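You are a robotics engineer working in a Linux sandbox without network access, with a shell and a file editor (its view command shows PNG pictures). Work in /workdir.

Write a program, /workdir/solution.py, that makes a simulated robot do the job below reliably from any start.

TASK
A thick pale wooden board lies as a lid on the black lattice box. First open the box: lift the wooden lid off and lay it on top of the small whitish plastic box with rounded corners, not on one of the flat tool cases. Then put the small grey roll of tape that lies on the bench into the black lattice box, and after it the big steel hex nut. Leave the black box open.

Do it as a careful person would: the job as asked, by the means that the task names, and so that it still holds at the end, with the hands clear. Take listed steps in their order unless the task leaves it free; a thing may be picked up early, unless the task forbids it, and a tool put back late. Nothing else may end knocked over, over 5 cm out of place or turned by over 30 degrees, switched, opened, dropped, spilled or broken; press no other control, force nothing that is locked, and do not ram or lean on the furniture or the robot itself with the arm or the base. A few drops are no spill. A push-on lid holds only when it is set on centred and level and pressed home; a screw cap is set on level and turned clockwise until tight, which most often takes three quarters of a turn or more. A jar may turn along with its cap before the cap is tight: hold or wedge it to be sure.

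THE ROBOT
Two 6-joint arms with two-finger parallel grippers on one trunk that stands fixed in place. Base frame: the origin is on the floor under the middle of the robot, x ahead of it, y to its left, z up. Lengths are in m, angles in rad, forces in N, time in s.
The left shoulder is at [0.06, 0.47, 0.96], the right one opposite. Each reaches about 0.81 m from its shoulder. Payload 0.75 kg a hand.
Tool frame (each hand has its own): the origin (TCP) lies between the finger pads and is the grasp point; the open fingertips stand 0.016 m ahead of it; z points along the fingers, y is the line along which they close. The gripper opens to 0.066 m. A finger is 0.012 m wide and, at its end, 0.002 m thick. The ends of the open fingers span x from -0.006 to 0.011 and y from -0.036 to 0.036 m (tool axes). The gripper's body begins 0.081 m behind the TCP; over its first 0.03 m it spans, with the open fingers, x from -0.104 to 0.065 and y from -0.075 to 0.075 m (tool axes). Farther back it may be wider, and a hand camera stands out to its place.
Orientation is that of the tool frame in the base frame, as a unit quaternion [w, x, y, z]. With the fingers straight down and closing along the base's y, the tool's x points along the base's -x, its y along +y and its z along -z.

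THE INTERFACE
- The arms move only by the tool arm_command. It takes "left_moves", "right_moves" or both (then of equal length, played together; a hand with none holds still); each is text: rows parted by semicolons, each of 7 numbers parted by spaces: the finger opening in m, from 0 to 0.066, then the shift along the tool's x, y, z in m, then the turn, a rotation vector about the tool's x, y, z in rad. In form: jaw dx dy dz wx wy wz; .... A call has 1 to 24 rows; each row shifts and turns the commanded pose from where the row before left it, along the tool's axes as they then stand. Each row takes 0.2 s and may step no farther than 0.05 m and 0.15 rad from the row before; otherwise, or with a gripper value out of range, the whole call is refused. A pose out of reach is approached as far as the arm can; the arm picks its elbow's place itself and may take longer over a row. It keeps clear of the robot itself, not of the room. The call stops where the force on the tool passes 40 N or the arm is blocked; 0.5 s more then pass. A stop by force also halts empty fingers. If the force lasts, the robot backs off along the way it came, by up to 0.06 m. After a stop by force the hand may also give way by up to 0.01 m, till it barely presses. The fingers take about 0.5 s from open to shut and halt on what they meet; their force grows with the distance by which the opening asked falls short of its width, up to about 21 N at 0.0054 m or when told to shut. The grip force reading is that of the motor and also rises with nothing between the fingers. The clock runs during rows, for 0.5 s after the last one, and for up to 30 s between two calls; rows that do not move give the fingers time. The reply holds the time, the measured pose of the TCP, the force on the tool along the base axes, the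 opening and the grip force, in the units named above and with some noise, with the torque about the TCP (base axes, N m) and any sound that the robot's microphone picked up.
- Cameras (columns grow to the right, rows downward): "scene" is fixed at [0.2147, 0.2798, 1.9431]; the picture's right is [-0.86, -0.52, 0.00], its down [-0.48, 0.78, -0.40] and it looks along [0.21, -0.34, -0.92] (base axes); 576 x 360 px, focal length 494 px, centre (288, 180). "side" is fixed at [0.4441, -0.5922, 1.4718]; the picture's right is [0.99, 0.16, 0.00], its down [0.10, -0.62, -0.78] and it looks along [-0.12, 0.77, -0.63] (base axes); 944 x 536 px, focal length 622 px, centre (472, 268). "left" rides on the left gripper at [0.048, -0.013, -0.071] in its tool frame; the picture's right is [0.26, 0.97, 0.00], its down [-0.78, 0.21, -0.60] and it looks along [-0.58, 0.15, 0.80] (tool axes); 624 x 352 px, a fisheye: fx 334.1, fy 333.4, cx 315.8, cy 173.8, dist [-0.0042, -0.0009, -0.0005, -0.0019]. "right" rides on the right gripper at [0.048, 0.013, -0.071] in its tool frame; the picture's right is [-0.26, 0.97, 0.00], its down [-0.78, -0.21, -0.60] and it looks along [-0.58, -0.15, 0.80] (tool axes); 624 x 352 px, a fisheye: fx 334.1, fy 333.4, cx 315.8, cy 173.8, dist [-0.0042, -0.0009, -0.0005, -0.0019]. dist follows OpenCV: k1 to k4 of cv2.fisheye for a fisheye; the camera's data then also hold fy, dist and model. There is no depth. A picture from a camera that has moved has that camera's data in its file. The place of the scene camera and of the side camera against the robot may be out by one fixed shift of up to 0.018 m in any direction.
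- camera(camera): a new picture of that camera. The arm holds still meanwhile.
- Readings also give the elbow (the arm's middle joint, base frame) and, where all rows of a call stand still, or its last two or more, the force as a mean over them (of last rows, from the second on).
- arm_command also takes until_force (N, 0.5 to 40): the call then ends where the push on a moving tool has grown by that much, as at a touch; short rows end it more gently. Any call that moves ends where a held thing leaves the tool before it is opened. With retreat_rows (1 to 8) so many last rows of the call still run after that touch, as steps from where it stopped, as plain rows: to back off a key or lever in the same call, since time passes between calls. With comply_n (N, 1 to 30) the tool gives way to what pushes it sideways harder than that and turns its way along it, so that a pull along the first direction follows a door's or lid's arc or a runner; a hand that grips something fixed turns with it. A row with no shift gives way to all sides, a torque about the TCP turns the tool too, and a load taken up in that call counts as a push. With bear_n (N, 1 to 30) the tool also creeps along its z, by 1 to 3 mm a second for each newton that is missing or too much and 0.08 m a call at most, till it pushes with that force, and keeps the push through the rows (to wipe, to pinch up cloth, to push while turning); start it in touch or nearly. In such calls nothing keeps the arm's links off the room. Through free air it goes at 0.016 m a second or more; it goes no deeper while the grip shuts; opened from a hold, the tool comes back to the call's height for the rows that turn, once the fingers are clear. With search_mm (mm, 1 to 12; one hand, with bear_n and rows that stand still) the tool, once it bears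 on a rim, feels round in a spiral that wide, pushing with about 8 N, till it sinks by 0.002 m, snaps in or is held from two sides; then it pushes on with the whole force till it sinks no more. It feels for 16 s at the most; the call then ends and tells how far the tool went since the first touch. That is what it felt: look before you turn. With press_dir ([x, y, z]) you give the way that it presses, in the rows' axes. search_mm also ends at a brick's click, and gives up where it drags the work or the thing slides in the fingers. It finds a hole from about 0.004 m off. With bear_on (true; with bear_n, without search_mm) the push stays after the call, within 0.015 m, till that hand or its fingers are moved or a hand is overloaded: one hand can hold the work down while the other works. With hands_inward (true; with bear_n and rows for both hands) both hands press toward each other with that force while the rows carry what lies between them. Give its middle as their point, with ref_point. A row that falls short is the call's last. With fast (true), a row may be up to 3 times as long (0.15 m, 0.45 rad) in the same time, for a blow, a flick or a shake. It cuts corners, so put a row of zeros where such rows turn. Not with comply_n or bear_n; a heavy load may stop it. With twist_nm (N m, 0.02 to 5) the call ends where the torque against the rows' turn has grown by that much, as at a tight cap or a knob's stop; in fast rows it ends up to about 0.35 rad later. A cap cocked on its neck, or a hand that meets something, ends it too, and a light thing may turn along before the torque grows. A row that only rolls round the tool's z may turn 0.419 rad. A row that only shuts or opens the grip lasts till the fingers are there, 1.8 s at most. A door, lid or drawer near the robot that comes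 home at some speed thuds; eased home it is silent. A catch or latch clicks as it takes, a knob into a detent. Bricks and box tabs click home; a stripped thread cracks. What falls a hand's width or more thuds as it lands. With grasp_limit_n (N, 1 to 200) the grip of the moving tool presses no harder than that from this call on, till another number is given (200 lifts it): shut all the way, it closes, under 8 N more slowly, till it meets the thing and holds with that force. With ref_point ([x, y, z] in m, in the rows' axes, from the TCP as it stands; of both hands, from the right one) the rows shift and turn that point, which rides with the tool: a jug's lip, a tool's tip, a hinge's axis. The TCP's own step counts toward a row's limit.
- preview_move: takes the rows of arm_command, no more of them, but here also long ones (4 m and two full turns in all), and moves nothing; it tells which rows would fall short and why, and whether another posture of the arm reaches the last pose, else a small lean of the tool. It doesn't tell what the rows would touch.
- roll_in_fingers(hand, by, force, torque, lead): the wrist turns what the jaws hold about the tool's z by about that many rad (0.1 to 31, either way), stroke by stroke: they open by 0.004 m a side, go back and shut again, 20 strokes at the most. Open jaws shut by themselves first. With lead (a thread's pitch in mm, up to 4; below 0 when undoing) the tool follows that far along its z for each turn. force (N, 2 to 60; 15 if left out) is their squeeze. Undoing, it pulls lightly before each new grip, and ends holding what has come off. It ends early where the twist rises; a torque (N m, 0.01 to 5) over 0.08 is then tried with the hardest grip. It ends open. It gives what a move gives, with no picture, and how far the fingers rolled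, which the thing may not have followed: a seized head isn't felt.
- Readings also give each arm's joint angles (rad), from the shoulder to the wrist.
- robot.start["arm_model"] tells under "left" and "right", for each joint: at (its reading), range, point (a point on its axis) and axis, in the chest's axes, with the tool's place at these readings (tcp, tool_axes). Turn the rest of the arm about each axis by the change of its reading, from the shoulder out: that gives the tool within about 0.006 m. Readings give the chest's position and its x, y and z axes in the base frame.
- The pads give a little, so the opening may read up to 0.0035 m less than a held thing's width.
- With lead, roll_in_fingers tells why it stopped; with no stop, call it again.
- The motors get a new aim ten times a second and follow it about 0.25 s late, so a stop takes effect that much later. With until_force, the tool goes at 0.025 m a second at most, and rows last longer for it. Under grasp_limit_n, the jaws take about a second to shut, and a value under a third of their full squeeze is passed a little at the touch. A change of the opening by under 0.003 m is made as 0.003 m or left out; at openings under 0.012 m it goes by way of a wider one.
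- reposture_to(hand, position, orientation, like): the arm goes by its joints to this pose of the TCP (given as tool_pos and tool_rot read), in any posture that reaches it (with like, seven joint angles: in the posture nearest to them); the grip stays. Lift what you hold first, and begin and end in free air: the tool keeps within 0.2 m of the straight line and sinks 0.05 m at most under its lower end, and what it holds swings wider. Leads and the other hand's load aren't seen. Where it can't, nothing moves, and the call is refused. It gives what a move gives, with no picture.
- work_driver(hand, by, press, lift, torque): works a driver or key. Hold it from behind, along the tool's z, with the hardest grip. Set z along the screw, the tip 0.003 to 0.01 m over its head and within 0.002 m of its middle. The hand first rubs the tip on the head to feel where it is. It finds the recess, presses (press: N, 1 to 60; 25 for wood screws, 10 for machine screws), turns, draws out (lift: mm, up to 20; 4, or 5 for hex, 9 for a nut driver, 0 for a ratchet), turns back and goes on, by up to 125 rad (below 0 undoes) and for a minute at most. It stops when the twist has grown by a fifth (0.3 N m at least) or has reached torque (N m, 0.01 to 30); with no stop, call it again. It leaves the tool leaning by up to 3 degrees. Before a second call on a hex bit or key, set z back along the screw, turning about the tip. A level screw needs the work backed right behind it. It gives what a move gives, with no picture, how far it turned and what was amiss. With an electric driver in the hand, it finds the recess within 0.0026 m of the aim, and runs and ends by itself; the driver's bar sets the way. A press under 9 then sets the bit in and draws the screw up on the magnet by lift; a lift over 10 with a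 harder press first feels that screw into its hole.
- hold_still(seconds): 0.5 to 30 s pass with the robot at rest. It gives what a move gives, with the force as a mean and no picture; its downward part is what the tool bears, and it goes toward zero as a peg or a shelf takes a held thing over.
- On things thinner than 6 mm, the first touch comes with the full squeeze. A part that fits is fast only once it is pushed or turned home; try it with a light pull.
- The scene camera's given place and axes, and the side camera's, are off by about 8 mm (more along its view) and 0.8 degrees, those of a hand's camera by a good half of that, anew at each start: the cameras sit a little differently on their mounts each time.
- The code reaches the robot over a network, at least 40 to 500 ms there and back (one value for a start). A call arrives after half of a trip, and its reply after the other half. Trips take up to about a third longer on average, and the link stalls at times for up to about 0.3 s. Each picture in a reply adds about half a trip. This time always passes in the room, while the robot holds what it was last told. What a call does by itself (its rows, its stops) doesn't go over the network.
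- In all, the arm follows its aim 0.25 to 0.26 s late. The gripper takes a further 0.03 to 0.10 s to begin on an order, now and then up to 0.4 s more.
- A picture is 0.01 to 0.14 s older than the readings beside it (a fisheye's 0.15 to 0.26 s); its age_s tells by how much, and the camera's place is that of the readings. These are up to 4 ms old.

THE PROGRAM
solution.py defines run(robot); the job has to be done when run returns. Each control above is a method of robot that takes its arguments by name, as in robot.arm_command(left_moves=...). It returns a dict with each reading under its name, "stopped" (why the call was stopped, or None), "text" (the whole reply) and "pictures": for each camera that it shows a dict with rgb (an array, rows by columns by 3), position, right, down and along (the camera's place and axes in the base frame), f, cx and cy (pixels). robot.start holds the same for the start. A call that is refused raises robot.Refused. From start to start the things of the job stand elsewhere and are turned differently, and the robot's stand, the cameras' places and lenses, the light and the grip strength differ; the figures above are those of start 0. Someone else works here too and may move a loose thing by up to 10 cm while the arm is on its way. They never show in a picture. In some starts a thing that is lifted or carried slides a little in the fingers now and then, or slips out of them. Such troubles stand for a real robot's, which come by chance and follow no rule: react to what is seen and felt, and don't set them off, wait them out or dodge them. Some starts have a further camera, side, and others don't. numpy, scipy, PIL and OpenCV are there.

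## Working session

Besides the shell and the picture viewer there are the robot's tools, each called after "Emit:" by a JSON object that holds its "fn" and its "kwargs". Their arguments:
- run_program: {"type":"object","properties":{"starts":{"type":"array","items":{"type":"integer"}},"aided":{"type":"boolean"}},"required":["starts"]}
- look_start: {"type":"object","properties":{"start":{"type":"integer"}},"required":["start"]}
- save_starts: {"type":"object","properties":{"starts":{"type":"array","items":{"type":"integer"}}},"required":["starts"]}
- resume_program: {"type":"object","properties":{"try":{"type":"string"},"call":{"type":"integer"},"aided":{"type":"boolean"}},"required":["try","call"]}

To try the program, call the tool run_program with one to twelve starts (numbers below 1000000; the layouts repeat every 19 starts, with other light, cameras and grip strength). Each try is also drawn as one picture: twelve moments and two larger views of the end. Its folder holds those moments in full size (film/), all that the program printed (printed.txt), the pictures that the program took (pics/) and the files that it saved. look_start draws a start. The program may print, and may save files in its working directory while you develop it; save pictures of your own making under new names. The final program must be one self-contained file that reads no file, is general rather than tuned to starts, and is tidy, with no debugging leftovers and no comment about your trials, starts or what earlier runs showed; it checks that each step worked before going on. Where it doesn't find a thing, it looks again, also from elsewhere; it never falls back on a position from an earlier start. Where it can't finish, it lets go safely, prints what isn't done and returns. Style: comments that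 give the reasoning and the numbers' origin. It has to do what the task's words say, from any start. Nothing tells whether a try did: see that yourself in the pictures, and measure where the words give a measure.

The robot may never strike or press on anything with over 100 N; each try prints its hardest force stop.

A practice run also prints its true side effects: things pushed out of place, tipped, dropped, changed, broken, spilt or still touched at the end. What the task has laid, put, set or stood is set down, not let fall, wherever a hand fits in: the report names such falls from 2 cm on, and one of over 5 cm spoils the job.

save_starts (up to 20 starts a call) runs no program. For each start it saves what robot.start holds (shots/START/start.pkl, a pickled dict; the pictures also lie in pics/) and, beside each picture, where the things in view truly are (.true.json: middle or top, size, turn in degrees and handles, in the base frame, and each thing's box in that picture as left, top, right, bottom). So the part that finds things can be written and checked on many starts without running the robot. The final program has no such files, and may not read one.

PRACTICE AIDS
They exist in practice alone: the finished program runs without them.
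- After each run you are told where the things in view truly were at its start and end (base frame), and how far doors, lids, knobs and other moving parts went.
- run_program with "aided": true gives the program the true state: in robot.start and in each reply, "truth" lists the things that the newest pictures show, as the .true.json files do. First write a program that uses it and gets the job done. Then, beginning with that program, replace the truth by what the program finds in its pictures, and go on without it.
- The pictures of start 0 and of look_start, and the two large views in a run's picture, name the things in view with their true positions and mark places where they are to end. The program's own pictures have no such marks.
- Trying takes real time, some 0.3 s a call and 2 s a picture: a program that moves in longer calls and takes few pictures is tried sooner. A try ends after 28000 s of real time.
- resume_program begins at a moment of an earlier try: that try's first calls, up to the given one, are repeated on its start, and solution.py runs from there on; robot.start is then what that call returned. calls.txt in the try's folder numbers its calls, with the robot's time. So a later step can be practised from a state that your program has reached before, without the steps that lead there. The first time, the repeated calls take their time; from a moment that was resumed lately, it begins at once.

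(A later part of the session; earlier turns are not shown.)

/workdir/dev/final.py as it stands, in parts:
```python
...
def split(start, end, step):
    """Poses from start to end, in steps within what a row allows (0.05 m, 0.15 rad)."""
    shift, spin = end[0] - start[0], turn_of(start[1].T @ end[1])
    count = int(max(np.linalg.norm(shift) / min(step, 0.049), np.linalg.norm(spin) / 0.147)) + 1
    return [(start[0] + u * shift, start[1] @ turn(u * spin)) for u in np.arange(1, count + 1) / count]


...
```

```bash
cd /workdir; cat dev/p5_job.py; cat dev/dbg2.py
```

```text
# ---------------------------------------------------------------- the job

# Poses (TCP, axes) out of the scene camera's way, and poses from which a hand overlooks the bench.
PARK = {"left": (np.array([0.24, 0.56, 1.14]), tool_axes(0.46, 0)),
        "right": (np.array([0.2, -0.52, 1.14]), tool_axes(-0.35, 0))}
LOOKOUT = {"left": (np.array([0.24, 0.2, 1.12]), tool_axes(-0.75, 0)),
           "right": (np.array([0.24, -0.25, 1.14]), tool_axes(0.7, 0))}
AREA = (0.2, -0.38), (0.72, 0.38)       # the part of the bench that the hands can work on
HEIGHT = {board: BENCH + 0.11, basket: BENCH + 0.045, white: BENCH + 0.045, tape: BENCH + 0.0175, nut: BENCH + 0.0065}
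SURE = {board: 0.6, basket: 0.5, white: 0.55, tape: 0.5, nut: 0.45}    # least score of a true find
WIDTH = {board: (0.034, 0.046), tape: (0.004, 0.016), nut: (0.02, 0.033)}     # openings of a good grip
# The lid is slid this far along the box: 0.048 m of it then overhang, and its middle is 0.022 m inside.
SLIDE = 0.078
TRAVEL = 1.01   # height of the TCP from which fingers and load clear the lid, whose top is at 0.94


class Trouble(Exception):
    """A step that could not be done."""


class Hand(Arm):
    """An arm with the camera on its gripper."""

    def __init__(self, robot, side):
        super().__init__(robot, side)
        self.camera_error, self.camera_score = np.zeros(3), 0.0

    def look(self):
        """A picture with the fingers marked in it. Wide open, they show how the camera sits on its mount."""
        view = View(self.robot.camera(camera=self.side)["pictures"][self.side])
        if self.opening > OPEN - 0.002:
            error, score, _ = match_edges(view, lambda eye: finger_edges(self.opening),
                                          lambda shift: (self.place + self.axes @ shift, self.axes),
                                          [0.004] * 3, dark_inside, (32, 8))
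            if score > self.camera_score:
                self.camera_error, self.camera_score = error, score
        view.eye = view.eye - self.axes @ self.camera_error
        for sign in (1, -1):
            view.cover(self.place + finger_corners(self.opening, sign) @ self.axes.T)
        return view

    def to(self, place, axes, step=0.02, within=0.003):
        """Come to rest at a pose in free air; False if the arm was stopped."""
        return self.move((place, axes), step=step) and self.settle(within)

    def holds(self, kind):
        return self.jaw == 0 and WIDTH[kind][0] < self.opening < WIDTH[kind][1]

    def measure(self, view, thing, shift, twist, kind=None):
        """A large thing of known attitude as the hand finds it, and how far the hand is twisted.

        The hand is turned by some degrees against its reading, so the thing seems turned the other
        way round the TCP. Undoing that turn gives the place to which the TCP has to be sent.
        """
        seen = fit(view, thing, shift, 0.7 * shift, twist, twist, kind)
        twisted = thing.axes @ seen.axes.T
        return Thing(thing.kind, self.place + twisted @ (seen.place - self.place), thing.axes, seen.score, seen.share), twisted

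    def hide_in(self, view):
        for part in (RIGHT_BODY if self.side == "right" else LEFT_BODY, fingers(self.opening)):
            view.cover(self.place + part @ self.axes.T)

    def rise(self, height=1.06, step=0.03):
        if self.goal[0][2] < height:
            self.move(leaned(self.side, np.r_[self.goal[0][:2], height], self.goal[1]), step=step)

    def park(self):
        for _ in range(3):
            if np.linalg.norm(self.place - PARK[self.side][0]) < 0.04:
                break
            self.rise(1.1)
            self.jaw = OPEN
            # A hand that points sideways is turned down at the lookout, clear of the tall cartons.
            sideways = self.axes[2, 2] > -0.5
            self.move(*[LOOKOUT[self.side]] * int(sideways), PARK[self.side])


class Job:
    def __init__(self, robot):
        self.robot = robot
        self.left, self.right = Hand(robot, "left"), Hand(robot, "right")
        self.scene_error = np.zeros(3)      # how far off the scene camera places things, as a hand sees them
        self.known = {}                     # where each thing was last seen
        self.refuted = []                   # finds that a hand came to and did not see
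        self.stowed = []

    # ------------------------------------------------------------ finding things

    def scene(self):
        view = View(self.robot.camera(camera="scene")["pictures"]["scene"])
        view.eye = view.eye - self.scene_error
        return view

    def overview(self):
        self.left.park()
        self.right.park()
        return self.scene()

    def spot(self, view, kind, hiding=(), expected=None):
        """The thing if this picture shows it, outside the known things that may hide a part of it."""
        clear = view.clear.copy()
        for other in hiding:
            if other in self.known:
                view.cover(self.known[other].corners())
        found = [at_height(view, thing, HEIGHT[kind]) for thing in locate(view, kind, HEIGHT[kind], *AREA, expected)]
        view.clear = clear
        for thing in found:
            thing.score -= 0.1 * sum(other.kind is kind and np.linalg.norm(other.place - thing.place) < 0.02
                                     for other in self.refuted)
        best = max(found, key=lambda thing: thing.score)
        if best.score < SURE[kind]:
            return None
        self.known[kind] = best
        return best

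    def find(self, view, kind, hiding=(), expected=None):
        """The thing from this picture, or else from the hands' lookouts and a new overview."""
        thing = self.spot(view, kind, hiding, expected)
        for hand in (self.right, self.left):
            if thing is None:
                hand.move(LOOKOUT[hand.side])
                thing = self.spot(hand.look(), kind, hiding, expected)
                hand.park()
        thing = thing or self.spot(self.overview(), kind, hiding, expected)
        if thing is None:
            raise Trouble("the %s is not to be seen" % kind.name)
        return thing

    # ------------------------------------------------------------ the lid

    def open_box(self):
        pushed, lost = False, 0.003
        for _ in range(8):
            view = self.overview()
            lid = self.find(view, board)
            if white in self.known and np.all(np.abs(self.known[white].local(lid.place))[:2] < [0.05, 0.036]):
                return
            # The lid hides most of the box, and lies across it.
            box = self.find(view, basket, [board], self.known.get(basket)
                            or Thing(basket, lid.place - 0.065 * UP, lid.yaw + np.pi / 2))
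            if np.any(np.abs(box.local(lid.place))[:2] > basket.half[:2]):
                raise Trouble("the lid lies neither on the black box nor on the white one")
            # It is slid toward the end that the right hand comes from.
            along = box.axes[:, 0] * -np.sign(box.axes[:, 0] @ unit(0.6))
            for kind in (tape, nut):
                self.spot(view, kind, [board, basket])
            missing = SLIDE - (lid.place - box.place) @ along
            if missing > 0.005:
                # What one push fell short by is added to the next, short of what could tip the lid.
                lost = min(lost + pushed * missing, 0.018 if missing < 0.025 else 0.008)
                pushed = self.slide_lid(lid, box, along, lost)
            else:
                self.carry_lid(lid, box, self.find(view, white, [board, basket]))
        raise Trouble("the lid did not come to lie on the white box")

    def slide_lid(self, lid, box, along, extra):
        """The lid is too wide to grip from above, so it is slid out till a finger fits under its end."""
        hand = self.left
        outward = lid.place - SHOULDER["left"]
        azimuth = np.arctan2(outward[1], outward[0])
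        if not hand.move(leaned("left", lid.place + 0.15 * UP - 0.1 * unit(azimuth), tool_axes(azimuth, 0.09))):
            return False
        seen, twisted = hand.measure(hand.look(), lid, 0.014, 0.04)
        if seen.score < 0.55:
            return False
        way = (box.place + (SLIDE + extra) * along - lid.place) * [1, 1, 0]
        self.shift_scene((seen.place - lid.place) * [1, 1, 0])
        plan = plan_push(Thing(board, seen.place, box.yaw + np.pi / 2), along, way @ along)
        if plan is None:
            raise Trouble("the lid's rear edge is out of reach")
        touch, axes = plan[0], turn(-turn_of(twisted) * UP) @ plan[1]
        clear = touch - 0.011 * along
        pushed = hand.move((clear - 0.06 * axes[:, 2], axes), step=0.03) and hand.to(clear, axes, 0.015, 0.004)
        if pushed:
            pushed = hand.move((touch + way, axes), step=0.008, free=False)
            clear = hand.goal[0] - 0.012 * along
        hand.move((clear, axes), (clear + 0.05 * UP, axes), step=0.012)
        return pushed

    def shift_scene(self, shift):
        self.scene_error = self.scene_error - shift
        self.known = {kind: thing.moved(shift) for kind, thing in self.known.items()}

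    def carry_lid(self, lid, box, stand):
        hand = self.right
        smalls = [self.known.get(tape), self.known.get(nut)]
        plan = plan_pinch(lid, box, [stand, *smalls])
        if plan is None:
            raise Trouble("the lid's overhang is out of reach")
        hand.move(LOOKOUT["right"])
        hand.measure(hand.look(), stand, 0.012, 0.04)
        error = self.pinch_lid(lid, *plan)
        if error is None:
            return
        unloaded = hand.sag.copy()
        place, axes = hand.goal
        azimuth = np.arctan2(axes[1, 2], axes[0, 2])
        hand.move((place + 0.09 * UP, pinch_axes(azimuth, 0)), step=0.012)
        hand.settle(0.008)
        load = hand.sag - unloaded
        for _ in range(4):
            if not hand.holds(board):
                return
            carried = Thing(board, hand.place + hand.axes @ self.hold.place, hand.axes @ self.hold.axes)
            seen = fit(hand.look(), carried, 0.004, 0.004, 0.04, 0.04, board_side)
            view = self.scene()
            hand.hide_in(view)
            view.cover(carried.moved(-error).corners())
            stand = self.spot(view, white, [basket], stand) or stand
            plan = plan_laying(self.hold, stand, box, smalls)
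            if plan is None:
                raise Trouble("the white box is out of reach")
            place, axes = plan
            azimuth = np.arctan2(axes[1, 2], axes[0, 2])
            goal = place + axes @ self.hold.place
            error = error * UP
            if not (hand.move((place + error + 0.09 * UP, pinch_axes(azimuth, 0)), step=0.025, swing=0.08)
                    and hand.to(place + error + 0.04 * UP, axes, 0.012)):
                continue
            view = self.scene()
            hand.hide_in(view)
            carried = Thing(board, hand.place + hand.axes @ self.hold.place - error, hand.axes @ self.hold.axes)
            seen = at_height(view, fit(view, carried, 0.008, 0.006, 0.05, 0.02), carried.place[2])
            error = error + carried.place - seen.place
            view = hand.look()
            view.cover(carried.moved(error * UP).corners())
            hand.measure(view, stand.moved(error), 0.008, 0.03)
            hand.to(place + error + 0.025 * UP, axes, 0.01)
            hand.sag = hand.sag - load
            hand.move((place + error - 0.002 * UP, axes), step=0.006, free=False)
            hand.grip(0.05)
            hand.grip(OPEN)
            hand.look()
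            hand.move((place + error - 0.06 * unit(azimuth), axes), step=0.008, free=False)
            return

    def pinch_lid(self, lid, place, axes, step):
        """Grip the lid's overhang. Returns how far off the hand reads the lid's place, or None.

        A hand that points sideways hangs up to a centimetre under its reading, which is all the
        room that the open fingers have, so its camera leads it in.
        """
        hand = self.right
        if not hand.move((place - step + 0.13 * UP, axes)):
            return None
        error, twisted = np.zeros(3), np.eye(3)
        for offset, unsure in ((0.015 * UP - step, 0.012), (-step, 0.007), (0 * step, 0.006)):
            if not hand.to(place + error + offset, twisted.T @ axes, 0.02 if unsure > 0.01 else 0.01):
                break
            seen, twisted = hand.measure(hand.look(), lid.moved(error), unsure, 0.04, board_side)
            if seen.score < 0.5:
                break
            error = seen.place - lid.place
        else:
            if np.linalg.norm(place + error - hand.place) > 0.005:
                hand.to(place + error, twisted.T @ axes, 0.008)
            hand.grip(0)
            if hand.holds(board):
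                # The fingers' squeeze lays the lid flat between them.
                level = pinch_axes(np.arctan2(axes[1, 2], axes[0, 2]), 0)
                self.hold = lid.moved(-place * [1, 1, 0] - lid.place * UP).moved(np.zeros(3), level.T)
                return error
            hand.grip(OPEN)
        hand.move((place + error - step, twisted.T @ axes), step=0.01, free=False)
        return None

    # ------------------------------------------------------------ the tape and the nut

    def stow(self, kind):
        for _ in range(5):
            view = self.overview()
            box = self.find(view, basket, [board], self.known[basket])
            if kind is tape:
                self.spot(view, nut, [board, basket])
            thing = self.find(view, kind, [board, basket, white])
            grip = self.pick(view, thing)
            if grip and self.set_in(box, *grip):
                return
        raise Trouble("the %s did not come to lie in the black box" % kind.name)

    def pick(self, overview, thing):
        """Grip and lift the thing; gives its pose in the hand, the hand's axes and opening, or None."""
        hand, kind = self.left, thing.kind
        others = [other for other in self.known.values() if other.kind is not kind]

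        def cluttered(points):
            # The bench's wood is yellow-red; rags, tools and paper are greyer.
            return np.mean(overview.colours(overview.pixels(points))[:, 2] < 0.6 * wood)

        wood = np.percentile(face_colours(overview, thing, 2.0)[:, 2], 75)
        plan = plan_grip(thing, solids(*others), cluttered)
        if plan is None:
            raise Trouble("the %s is out of reach" % kind.name)
        place, axes, opening = plan
        high = place - 0.1 * axes[:, 2]
        if not hand.move(leaned("left", np.r_[high[:2], TRAVEL + 0.02], axes)):
            return None
        error = np.zeros(3)
        for back, within in ((0.1, 0.03), (0.04, 0.012)):
            if not hand.to(*leaned("left", place + error - back * axes[:, 2], axes)):
                return None
            middle = thing.place + error
            seen = locate(hand.look(), kind, middle[2], middle[:2] - within, middle[:2] + within)[0]
            if seen.score < SURE[kind]:
                self.refuted.append(thing)
                hand.move(leaned("left", high + error, axes), step=0.02)
                return None
            error = seen.place - thing.place
            if back == 0.1 and kind is nut:
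                thing = Thing(kind, thing.place, seen.yaw)
                place, axes, opening = plan_grip(thing, solids(*others), cluttered) or plan
            hand.jaw = opening
        if hand.to(place + error, axes, 0.01):
            hand.look()
            hand.grip(0)
        hold = thing.moved(-place).moved(np.zeros(3), axes.T)
        if not hand.holds(kind):
            hand.grip(opening)
        hand.move(leaned("left", place + error - 0.1 * axes[:, 2], axes), step=0.015)
        return (hold, axes, opening) if hand.holds(kind) else None

    def set_in(self, box, hold, gripped, opening):
        """Stand the held thing in the black box; True if it is then seen there."""
        hand, kind = self.left, hold.kind
        plan = plan_setting(hold, gripped, opening, box, solids(self.known[board], *self.stowed))
        if plan is None:
            raise Trouble("the black box is out of reach")
        place, axes = plan
        hand.rise(TRAVEL, 0.02)
        if not (hand.holds(kind) and hand.move(leaned("left", np.r_[place[:2], TRAVEL], axes), step=0.025)
                and hand.to(*leaned("left", place + 0.11 * UP, axes))):
            return False
        view = hand.look()
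        view.cover(hold.moved(hand.place, hand.axes).corners())
        seen, _ = hand.measure(view, box, 0.008, 0.03)
        error = np.zeros(3)
        if not (hand.to(*leaned("left", place + error + 0.03 * UP, axes), 0.015)
                and hand.move((place + error + 0.002 * UP, axes), step=0.008)):
            return False
        hand.settle(0.005, 1)
        hand.grip(opening)
        hand.move(leaned("left", place + error + 0.06 * UP, axes), step=0.015)
        middle = place + error + axes @ hold.place
        seen = locate(hand.look(), kind, HEIGHT[kind] + 0.004, middle[:2] - 0.03, middle[:2] + 0.03)[0]
        self.stowed.append(Thing(kind, middle - error, 0))
        self.known.pop(kind)
        return True


def run(robot):
    job = Job(robot)
    try:
        job.open_box()
        job.stow(tape)
        job.stow(nut)
        job.overview()
        print("Done: the lid lies on the white box, the tape and the nut in the black box.")
    except Trouble as trouble:
        print("Not done:", trouble)
        job.overview()

import pickle,sys
np.set_printoptions(precision=4,suppress=True,linewidth=220)
class Rec:
    def __init__(s,robot):
        s.r=robot; s.start=robot.start; s.Refused=robot.Refused; s.log=[('start',{},robot.start)]; s.fits=[]; s.T={}
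    def __getattr__(s,n):
        def f(**kw):
            r=getattr(s.r,n)(**kw); s.log.append((n,dict(kw,tag=_who()),r))
            for t in r.get('truth') or []: s.T[t['name']]=t
            if n=='camera':
                r['pictures'][kw['camera']]['index']=len(s.log)-1
                print('  [%d] %s %s'%(len(s.log)-1,kw['camera'],_who()),*['%s %s/%.0f/%d'%(k,np.round(np.array(s.T[v]['centre'])*1000).astype(int),s.T[v]['yaw'],s.T[v]['tilt']) for k,v in _N.items() if v in s.T and s.T[v]!=_last.get(v) and (v not in _last or any(s.T[v][q]!=_last[v][q] for q in('centre','yaw','tilt')))]); _last.update(s.T)
            elif r.get('sound') or r.get('sounds'): print('  SOUND',r.get('sound') or r.get('sounds'))
            return r
        return f
_N={'board':'shelf board','black box':'plastic basket','white box':'screw assortment box','tape':'tape roll','nut':'hex nut'}; _last={}
def _who():
    f=sys._getframe(1)
    while f:
        if isinstance(f.f_locals.get('self'),Job) and f.f_code.co_name not in('scene','overview','spot'): return f.f_code.co_name
        f=f.f_back
    return ''
def _tell(view,t,what,kind=None):
    tr=_R.T.get(_N[t.kind.name]); e=''
    if tr: e='true err %s yaw %.0f'%(np.round((t.place-tr['centre'])*1000).astype(int),np.degrees((t.yaw-np.radians(tr['yaw'])-(t.kind is nut)*np.pi/6+t.kind.period/2)%(t.kind.period or 1e-9)-t.kind.period/2))
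    print('      %s %s %s yaw %.0f tilt %.0f score %.2f share %.2f'%(what,t.kind.name,np.round(t.place*1000).astype(int),np.degrees(t.yaw),np.degrees(np.arccos(min(t.axes[2,2],1))),t.score,t.share),e)
    k=kind or t.kind; pts=t.place+k.edges((view.eye-t.place)@t.axes)[0]@t.axes.T; px=view.pixels(pts)
    _R.fits.append((view.picture.get('index'),t.kind.name,t.score,px,view.sees(px),view.eye,np.packbits(view.clear),t.place,t.axes))
_fit,_locate,_move,_grip,_run=fit,locate,Arm.move,Arm.grip,run
def fit(view,guess,*a):
    t=_fit(view,guess,*a)
    if sys._getframe(1).f_code.co_name!='locate': _tell(view,t,'fit %s'%np.round((t.place-guess.place)*1000).astype(int),a[4] if len(a)>4 else None)
    return t
def locate(view,*a,**k):
    r=_locate(view,*a,**k); o=[t for t in r if np.linalg.norm(t.place[:2]-r[0].place[:2])>.02][:1]
    _tell(view,r[0],'locate(next %.2f)'%(o[0].score if o else 0)); return r
def _m(a,*st,**k):
    ok=_move(a,*st,**k); r=a.reply
    print('%6.1f %-9s'%(r['clock'],_who()[:9]),a.side[0],np.round(a.place*1000).astype(int),'err',np.round((a.place-a.goal[0])*1000).astype(int),'rot %.1f'%np.degrees(np.linalg.norm(turn_of(a.axes@a.goal[1].T))),'F',np.round(r[a.side+'_wrist_force']).astype(int),'jaw',a.opening); return ok
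def _g(a,jaw,**k):
    ok=_grip(a,jaw,**k); print('%6.1f grip'%a.reply['clock'],jaw,np.round(a.place*1000).astype(int),'opening',a.opening,'force',a.reply[a.side+'_grip_force']); return ok
Arm.move,Arm.grip=_m,_g
def run(robot):
    global _R
    _R=Rec(robot)
    try: _run(_R)
    finally: pickle.dump((_R.log,_R.fits),open('log.pkl','wb'))
```

```bash
cd /workdir; cut -c1-260 runs/017_start7/printed.txt | head -150
```

```text
   4.0 open_box  l [ 241  562 1134] err [ 1  2 -6] rot 1.6 F [-7 -6 -6] jaw 0.066
   5.2 open_box  r [ 287  -41 1096] err [ 0  0 -4] rot 0.5 F [-14 -27 -17] jaw 0.066
   9.9 open_box  r [ 200 -524 1137] err [ 0 -4 -3] rot 1.5 F [ -6   5 -12] jaw 0.066
  [4] scene open_box board [520 180 920]/90/0 black box [520 180 855]/0/0 white box [ 506 -143  855]/-96/0 tape [390  50 827]/0/90 nut [366 124 816]/-173/0
      locate(next 0.54) board [521 172 923] yaw 89 tilt 0 score 0.87 share 1.00 true err [ 1 -8  3] yaw -1
      locate(next 0.52) black box [520 175 847] yaw 179 tilt 0 score 0.65 share 0.81 true err [ 0 -5 -8] yaw -1
      locate(next 0.35) tape [394  46 842] yaw -0 tilt 0 score 0.71 share 1.00 true err [ 4 -4 15] yaw 0
      locate(next 0.42) nut [370 121 824] yaw 46 tilt 0 score 0.67 share 1.00 true err [ 4 -3  8] yaw 9
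  16.4 slide_lid l [ 433  218 1074] err [-3 -9  4] rot 0.7 F [-15  10 -10] jaw 0.066
  [6] left slide_lid
      fit [ 9 13  5] board [530 186 925] yaw 90 tilt 5 score 0.83 share 0.75 true err [10  6  5] yaw -0
  19.7 slide_lid l [595 179 993] err [-3 -1 -2] rot 0.2 F [-24  15  -8] jaw 0.066
  21.7 slide_lid l [619 179 940] err [2 1 2] rot 0.3 F [0 0 5] jaw 0.066
  26.1 slide_lid l [524 181 929] err [-1  2 -9] rot 1.2 F [ 20 -13   2] jaw 0.066
  29.0 slide_lid l [537 178 983] err [ 0 -1 -5] rot 0.9 F [-3  2 -8] jaw 0.066
  31.0 open_box  l [ 539  180 1104] err [1 1 3] rot 0.6 F [-24  14 -15] jaw 0.066
  35.6 open_box  l [ 236  560 1138] err [-4  0 -2] rot 1.1 F [7 3 7] jaw 0.066
  [13] scene open_box board [436 178 920]/93/0 black box [517 180 855]/0/0
      locate(next 0.54) board [437 175 920] yaw 92 tilt 0 score 0.75 share 1.00 true err [ 1 -3  0] yaw -1
      locate(next 0.52) black box [514 180 841] yaw 180 tilt 0 score 0.61 share 0.64 true err [ -3   0 -14] yaw -0
      locate(next 0.36) tape [393  48 841] yaw -0 tilt 0 score 0.72 share 1.00 true err [ 3 -2 14] yaw 0
      locate(next 0.31) nut [ 343 -100  815] yaw 52 tilt 0 score 0.42 share 1.00 true err [ -23 -224   -1] yaw 15
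      locate(next 0.46) white box [ 502 -139  856] yaw 83 tilt 0 score 0.62 share 0.88 true err [-4  4  1] yaw -1
  43.9 carry_lid r [ 236 -250 1146] err [-4  0  6] rot 1.8 F [ -6 -10 -10] jaw 0.066
  [15] right carry_lid
      fit [ 17 -17  20] white box [ 518 -156  875] yaw 85 tilt 3 score 0.46 share 1.00 true err [ 12 -13  20] yaw 1
  50.7 pinch_lid r [ 328  128 1046] err [-1  4 -4] rot 0.7 F [ -4 -13   1] jaw 0.066
  53.5 pinch_lid r [332 121 936] err [ 2 -3  1] rot 0.5 F [1 5 5] jaw 0.066
  54.6 pinch_lid r [326 124 932] err [-3  1 -3] rot 0.4 F [ -3 -17   5] jaw 0.066
  56.1 pinch_lid r [328 126 932] err [-1  2 -3] rot 0.5 F [ 4 22 -8] jaw 0.066
  57.1 pinch_lid r [330 124 936] err [0 0 1] rot 0.7 F [ 3 20 -9] jaw 0.066
  [22] right pinch_lid
      fit [-16  25  11] board [421 200 931] yaw 97 tilt 3 score 0.73 share 0.65 true err [-15  22  11] yaw 4
  59.5 pinch_lid r [320 138 925] err [ 2 -3 -1] rot 0.5 F [ -4 -19   6] jaw 0.066
  60.5 pinch_lid r [318 141 927] err [0 0 0] rot 0.2 F [ -4 -22   6] jaw 0.066
  [25] right pinch_lid
      fit [-7  7  3] board [419 199 930] yaw 97 tilt 2 score 0.78 share 0.52 true err [-17  21  10] yaw 4
  63.5 pinch_lid r [372 167 926] err [ 1  0 -1] rot 0.2 F [ -7 -24   6] jaw 0.066
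  [27] right pinch_lid
      fit [-3 10 -1] board [421 199 927] yaw 96 tilt 2 score 0.68 share 0.51 true err [-15  21   7] yaw 3
  65.0 pinch_lid r [370 174 926] err [0 0 0] rot 0.4 F [ -5 -25   6] jaw 0.066
  66.5 grip 0 [370 174 929] opening 0.0411 force 32.8
right arm stopped: stopped in row 7 (right hand): the force on the tool passed its limit at 40 N (the readings are from after the stop); the commanded pose is now the measured one
  68.5 carry_lid r [370 172 930] err [0 0 0] rot 0.0 F [ 3  8 -1] jaw 0.0411
  [31] right carry_lid board [435 176 921]/93/1
      fit [0 0 2] board [421 198 928] yaw 96 tilt 1 score 0.67 share 0.45 true err [-14  22   7] yaw 3
  [32] scene carry_lid
      locate(next 0.46) white box [ 502 -139  857] yaw 83 tilt 0 score 0.63 share 0.89 true err [-4  4  2] yaw -1
right arm stopped: stopped in row 12 (right hand): the force on the tool passed its limit at 40 N (the readings are from after the stop); the commanded pose is now the measured one
  72.9 carry_lid r [400  27 935] err [0 0 0] rot 0.0 F [ -8 -20  -2] jaw 0.0398
  [34] right carry_lid board [462  22 917]/90/9 white box [ 506 -144  855]/-96/0
      fit [-2  0 -1] board [455  35 928] yaw 79 tilt 9 score 0.35 share 0.45 true err [-7 13 11] yaw -11
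  [35] scene carry_lid
      locate(next 0.45) white box [ 501 -140  857] yaw 84 tilt 0 score 0.64 share 0.88 true err [-5  4  2] yaw -0
right arm stopped: stopped in row 5 (right hand): the force on the tool passed its limit at 40 N (the readings are from after the stop); the commanded pose is now the measured one
  75.9 carry_lid r [403   2 911] err [0 0 0] rot 0.0 F [ -6 -18  -2] jaw 0.0398
  [37] right carry_lid board [463  -3 892]/90/12 white box [ 508 -163  855]/-93/0
      fit [-1  1 -1] board [459   9 903] yaw 75 tilt 13 score 0.39 share 0.45 true err [-4 12 11] yaw -15
  [38] scene carry_lid board [463  -3 891]/90/12
      locate(next 0.45) white box [ 503 -158  854] yaw 87 tilt 0 score 0.61 share 0.76 true err [-5  5 -1] yaw -0
right arm stopped: stopped in row 5 (right hand): the force on the tool passed its limit at 40 N (the readings are from after the stop); the commanded pose is now the measured one
  78.9 carry_lid r [401 -12 901] err [0 0 0] rot 0.0 F [ -9 -21   4] jaw 0.0398
  [40] right carry_lid board [461 -21 880]/89/13 white box [ 508 -171  855]/-92/0
      fit [ 0  0 -2] board [458  -9 890] yaw 73 tilt 15 score 0.36 share 0.43 true err [-3 12 10] yaw -16
  [41] scene carry_lid board [461 -21 879]/89/13
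      locate(next 0.45) white box [ 503 -166  858] yaw 87 tilt 0 score 0.58 share 0.66 true err [-5  5  3] yaw -1
right arm stopped: stopped in row 5 (right hand): the force on the tool passed its limit at 40 N (the readings are from after the stop); the commanded pose is now the measured one
  82.0 carry_lid r [403 -39 884] err [0 0 0] rot 0.0 F [ -4 -16   2] jaw 0.0398
right arm stopped: stopped in row 5 (right hand): the force on the tool passed its limit at 40 N (the readings are from after the stop); the commanded pose is now the measured one
  83.6 open_box  r [399 -40 886] err [0 0 0] rot 0.0 F [1 0 0] jaw 0.0399
  92.4 open_box  r [ 200 -517 1142] err [0 3 2] rot 2.2 F [-6  4 -8] jaw 0.0659
  [46] scene open_box board [452 -58 841]/93/9 white box [ 512 -201  855]/-88/0 tape [386  50 827]/-1/90
      locate(next 0.54) board [451 -62 941] yaw 2 tilt 0 score 0.55 share 1.00 true err [ -1  -4 100] yaw 89
  96.9 find      r [ 234 -249 1142] err [-6  1  2] rot 1.6 F [ -6  -9 -10] jaw 0.0659
  [48] right find
      locate(next 0.48) board [ 413 -107  926] yaw 4 tilt 1 score 0.55 share 1.00 true err [-39 -49  85] yaw -89
 101.5 find      r [ 202 -519 1139] err [ 2  1 -1] rot 2.0 F [ -7   4 -11] jaw 0.0659
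 105.8 find      l [ 236  201 1119] err [-5  1 -1] rot 1.5 F [-7 11 -7] jaw 0.066
  [51] left find
      locate(next 0.49) board [430  -7 926] yaw 93 tilt 1 score 0.51 share 1.00 true err [-22  51  85] yaw 0
 110.8 find      l [ 241  561 1139] err [ 1  1 -1] rot 1.6 F [-6 -5 -8] jaw 0.066
  [53] scene find
      locate(next 0.54) board [451 -62 941] yaw 2 tilt 0 score 0.54 share 1.00 true err [ -1  -4 100] yaw 89
Not done: the board is not to be seen
  [54] scene 
```

```bash
cd /workdir; cat runs/017_start7/calls.txt | cut -c1-200 | sed -n 24,46p; python - <<'E'
import pickle,numpy as np
np.set_printoptions(precision=4,suppress=True,linewidth=220)
log,fits=pickle.load(open('runs/017_start7/log.pkl','rb'))
for i in list(range(16,35)):
    n,kw,r=log[i]
    if n=='camera': continue
    print(i,n,kw['tag']); 
    if i in (29,30,33):
        for row in kw['right_moves'].split(';'): print('    ',row)
        print(r['text'][:1500])
    print('   q',np.array(r['right_joint angles']),'F',r['right_wrist_force'],'T',r['right_ft_torque'])
E
```

```text
24 60.5 s arm_command
25 60.6 s camera
26 63.5 s arm_command
27 63.6 s camera
28 65.0 s arm_command
29 66.5 s arm_command
30 68.5 s arm_command
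31 68.6 s camera
32 68.8 s camera
33 72.9 s arm_command
34 73.0 s camera
35 73.2 s camera
36 75.9 s arm_command
37 76.0 s camera
38 76.3 s camera
39 78.9 s arm_command
40 79.0 s camera
41 79.2 s camera
42 82.0 s arm_command
43 83.6 s arm_command
44 89.1 s arm_command
45 92.4 s arm_command
46 92.5 s camera
16 arm_command pinch_lid
   q [ 1.398  0.653  0.     1.237 -1.674  0.939  0.321] F [-4.2, -17.2, 0.5] T [0.07, 0.01, -0.46]
17 arm_command pinch_lid
   q [ 1.393  0.656  0.     1.236 -1.689  0.92   0.316] F [-4.2, -12.9, 0.8] T [0.01, 0.01, -0.36]
18 arm_command pinch_lid
   q [ 1.384  0.82   0.     1.339 -1.888  0.979  0.651] F [0.8, 4.6, 5.0] T [-0.1, 0.37, 0.3]
19 arm_command pinch_lid
   q [ 1.395  0.831  0.     1.326 -1.871  0.979  0.639] F [-3.0, -17.2, 5.2] T [0.07, -0.13, -0.31]
20 arm_command pinch_lid
   q [ 1.389  0.831  0.     1.325 -1.887  0.97   0.651] F [3.5, 21.5, -8.2] T [-0.04, 0.17, 0.06]
21 arm_command pinch_lid
   q [ 1.388  0.822  0.     1.326 -1.878  0.97   0.651] F [3.2, 19.9, -9.3] T [0.01, -0.15, 0.03]
23 arm_command pinch_lid
   q [ 1.393  0.86   0.     1.321 -1.984  0.951  0.672] F [-3.6, -19.4, 5.5] T [0.08, -0.16, -0.38]
24 arm_command pinch_lid
   q [ 1.398  0.866  0.     1.309 -1.983  0.949  0.672] F [-4.1, -21.6, 6.1] T [0.09, -0.35, -0.22]
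26 arm_command pinch_lid
   q [ 1.307  0.976  0.     1.066 -1.943  0.806  0.559] F [-7.2, -24.1, 6.0] T [0.09, -0.27, -0.29]
28 arm_command pinch_lid
   q [ 1.316  1.007  0.     0.998 -1.885  0.813  0.49 ] F [-5.1, -25.1, 6.4] T [-0.11, 0.1, 0.44]
29 arm_command pinch_lid
     0.000000 0.000000 0.000000 0.000000 0.000000 0.000000 0.000000
      0.000000 0.000000 0.000000 0.000000 0.000000 0.000000 0.000000
      0.000000 0.000000 0.000000 0.000000 0.000000 0.000000 0.000000
clock: 66.5
left_tool_pos: [0.2339, 0.5593, 1.1376]
left_tool_rot: [0.005, -0.231, 0.973, -0.007]
left_wrist_force: [3.1, 1.8, 0.4]
left_mean force: [2.64, 1.01, 0.87]
left_ft_torque: [-0.02, -0.03, 0.02]
left_opening: 0.066
left_grip_force: 0.0
left_joint angles: [-0.49, -0.506, 0.0, 1.785, 0.016, 1.855, -0.021]
left_elbow: [-0.0221, 0.4262, 1.2508]
right_tool_pos: [0.3705, 0.174, 0.929]
right_tool_rot: [-0.584, 0.647, -0.35, 0.343]
right_wrist_force: [-3.6, -15.2, 4.3]
right_mean force: [-4.18, -19.28, 4.73]
right_ft_torque: [0.21, -0.49, 0.34]
right_opening: 0.0411
right_grip_force: 32.8
right_joint angles: [1.318, 1.009, 0.0, 0.986, -1.874, 0.82, 0.475]
right_elbow: [0.1321, -0.193, 1.069]
right joints allow a turn about the tool's z of: [2.443, -3.491]
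chest position: [-0.0001, -0.0, 0.96]
chest axes: [[1.0, 0.0, 0.0], [0.0, 1.0, 0.0], [0.0, 0.0, 1.0]]
   q [ 1.318  1.009  0.     0.986 -1.874  0.82   0.475] F [-3.6, -15.2, 4.3] T [0.21, -0.49, 0.34]
30 arm_command carry_lid
     0.000000 0.000771 -0.014200 -0.001265 0.011600 0.002671 0.013439
      0.000000 0.000583 -0.014223 -0.001099 0.011600 0.002671 0.013439
      0.000000 0.000126 -0.004464 -0.000404 0.004346 0.000037 0.001679
      0.000000 0.000188 -0.007104 -0.000611 0.006910 0.000057 0.002672
      0.000000 0.000220 -0.009262 -0.000732 0.008999 0.000069 0.003484
      0.000000 0.000218 -0.010793 -0.000755 0.010471 0.000074 0.004059
      0.000000 0.000185 -0.011589 -0.000689 0.011227 0.000071 0.004359
      0.000000 -0.000230 -0.007569 -0.000048 0.008534 -0.000065 0.005120
      0.000000 -0.000268 -0.007568 0.000016 0.008534 -0.000065 0.005120
      0.000000 0.000054 -0.010824 -0.000377 0.010443 0.000049 0.004066
      0.000000 0.000008 -0.009296 -0.000228 0.008961 0.000036 0.003493
      0.000000 -0.000019 -0.007134 -0.000111 0.006872 0.000023 0.002681
      0.000000 -0.000024 -0.004484 -0.000039 0.004318 0.000012 0.001686
      0.000000 -0.000011 -0.001529 -0.000007 0.001473 0.000004 0.000575
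      0.000000 0.000000 0.000000 0.000000 0.000000 0.000000 0.000000
clock: 68.5
left_tool_pos: [0.234, 0.5594, 1.1376]
left_tool_rot: [0.006, -0.232, 0.973, -0.007]
left_wrist_force: [3.2, 1.5, 5.6]
left_ft_torque: [-0.21, 0.36, 0.0]
left_opening: 0.066
left_grip_force: 0.1
left_joint angles: [-0.49, -0.506, 0.0, 1.787, 0.016, 1.854, -0.021]
left_elbow: [-0.0221, 0.4262, 1.2508]
right_tool_pos: [0.3696, 0.1718, 0.9303]
right_tool_rot: [-0.581, 0.647, -0.354, 0.343]
right_wrist_force: [2.8, 8.3, -0.9]
right_ft_torque: [-0.04, -0.09, -0.01]
right_opening: 0.0411
right_grip_force: 33.4
right_joint angles: [1.319, 0.998, 0.0, 0.998, -1.862, 0.824, 0.469]
right_elbow: [0.1311, -0.1938, 1.0721]
right joints allow a turn about the tool's z of: [2.443, -3.491]
chest position: [-0.0001, -0.0, 0.96]
chest axes: [[1.0, 0.0, -0.0001], [0.0, 1.0, 0.0], [0.0001, 0.0, 1.0]]
stops so far: 1, the hardest at 40 N
stopped in row 7 (right hand): the force on the tool passed its limit at 40 N (the readings are from after the stop); the commanded pose is now the measured one
   q [ 1.319  0.998  0.     0.998 -1.862  0.824  0.469] F [2.8, 8.3, -0.9] T [-0.04, -0.09, -0.01]
33 arm_command carry_lid
     0.000000 0.002546 -0.022523 -0.002780 0.017551 0.009531 0.031144
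      0.000000 0.008382 -0.002185 -0.000590 0.005149 0.020627 0.004169
      0.000000 0.008925 -0.002319 -0.002842 0.002576 0.019774 0.001641
      0.000000 0.012251 -0.003193 -0.003634 0.003493 0.026982 0.002236
      0.000000 0.015328 -0.004016 -0.004096 0.004314 0.033515 0.002775
      0.000000 0.018075 -0.004771 -0.004179 0.005027 0.039214 0.003245
      0.000000 0.020407 -0.005439 -0.003870 0.005621 0.043942 0.003636
      0.000000 0.022442 -0.005719 -0.003203 0.004696 0.048593 0.004965
      0.000000 0.023506 -0.006453 -0.002211 0.006445 0.050088 0.004158
      0.000000 0.024137 -0.006740 -0.001028 0.006626 0.051318 0.004274
      0.000000 0.024111 -0.006862 0.000244 0.006652 0.051286 0.004289
      0.000000 0.023428 -0.006805 0.001475 0.006520 0.049995 0.004200
      0.000000 0.022118 -0.006564 0.002542 0.006229 0.047477 0.004009
      0.000000 0.020240 -0.006138 0.003339 0.005781 0.043796 0.003717
      0.000000 0.017871 -0.005535 0.003787 0.005184 0.039043 0.003331
      0.000000 0.015100 -0.004771 0.003845 0.004451 0.033334 0.002857
      0.000000 0.012022 -0.003866 0.003509 0.003597 0.026811 0.002308
      0.000000 0.008723 -0.002847 0.002812 0.002644 0.019632 0.001695
      0.000000 0.005282 -0.001743 0.001823 0.001617 0.011974 0.001036
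      0.000000 0.001767 -0.000587 0.000635 0.000544 0.004024 0.000349
      0.000000 0.000000 0.000000 0.000000 0.000000 0.000000 0.000000
clock: 72.9
left_tool_pos: [0.234, 0.5594, 1.1372]
left_tool_rot: [0.006, -0.232, 0.973, -0.007]
left_wrist_force: [2.4, 0.6, 2.9]
left_ft_torque: [-0.16, 0.26, 0.0]
left_opening: 0.066
left_grip_force: 0.1
left_joint angles: [-0.49, -0.506, 0.0, 1.787, 0.016, 1.854, -0.021]
left_elbow: [-0.0221, 0.4262, 1.2508]
right_tool_pos: [0.4004, 0.0274, 0.9348]
right_tool_rot: [-0.51, 0.588, -0.455, 0.433]
right_wrist_force: [-7.9, -19.6, -2.2]
right_ft_torque: [-0.06, 0.28, -0.48]
right_opening: 0.0398
right_grip_force: 28.3
right_joint angles: [1.262, 0.731, 0.0, 1.513, -1.824, 1.103, 0.66]
right_elbow: [0.135, -0.2369, 1.1431]
right joints allow a turn about the tool's z of: [2.269, -3.665]
chest position: [-0.0, -0.0, 0.96]
chest axes: [[1.0, 0.0, -0.0001], [0.0, 1.0, 0.0], [0.0001, 0.0, 1.0]]
stops so far: 2, the hardest at 40 N
stopped in row 12 (right hand): the force on the tool passed its limit at 40 N (the readings are from after the stop); the commanded pose is now the measured one
   q [ 1.262  0.731  0.     1.513 -1.824  1.103  0.66 ] F [-7.9, -19.6, -2.2] T [-0.06, 0.28, -0.48]
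```

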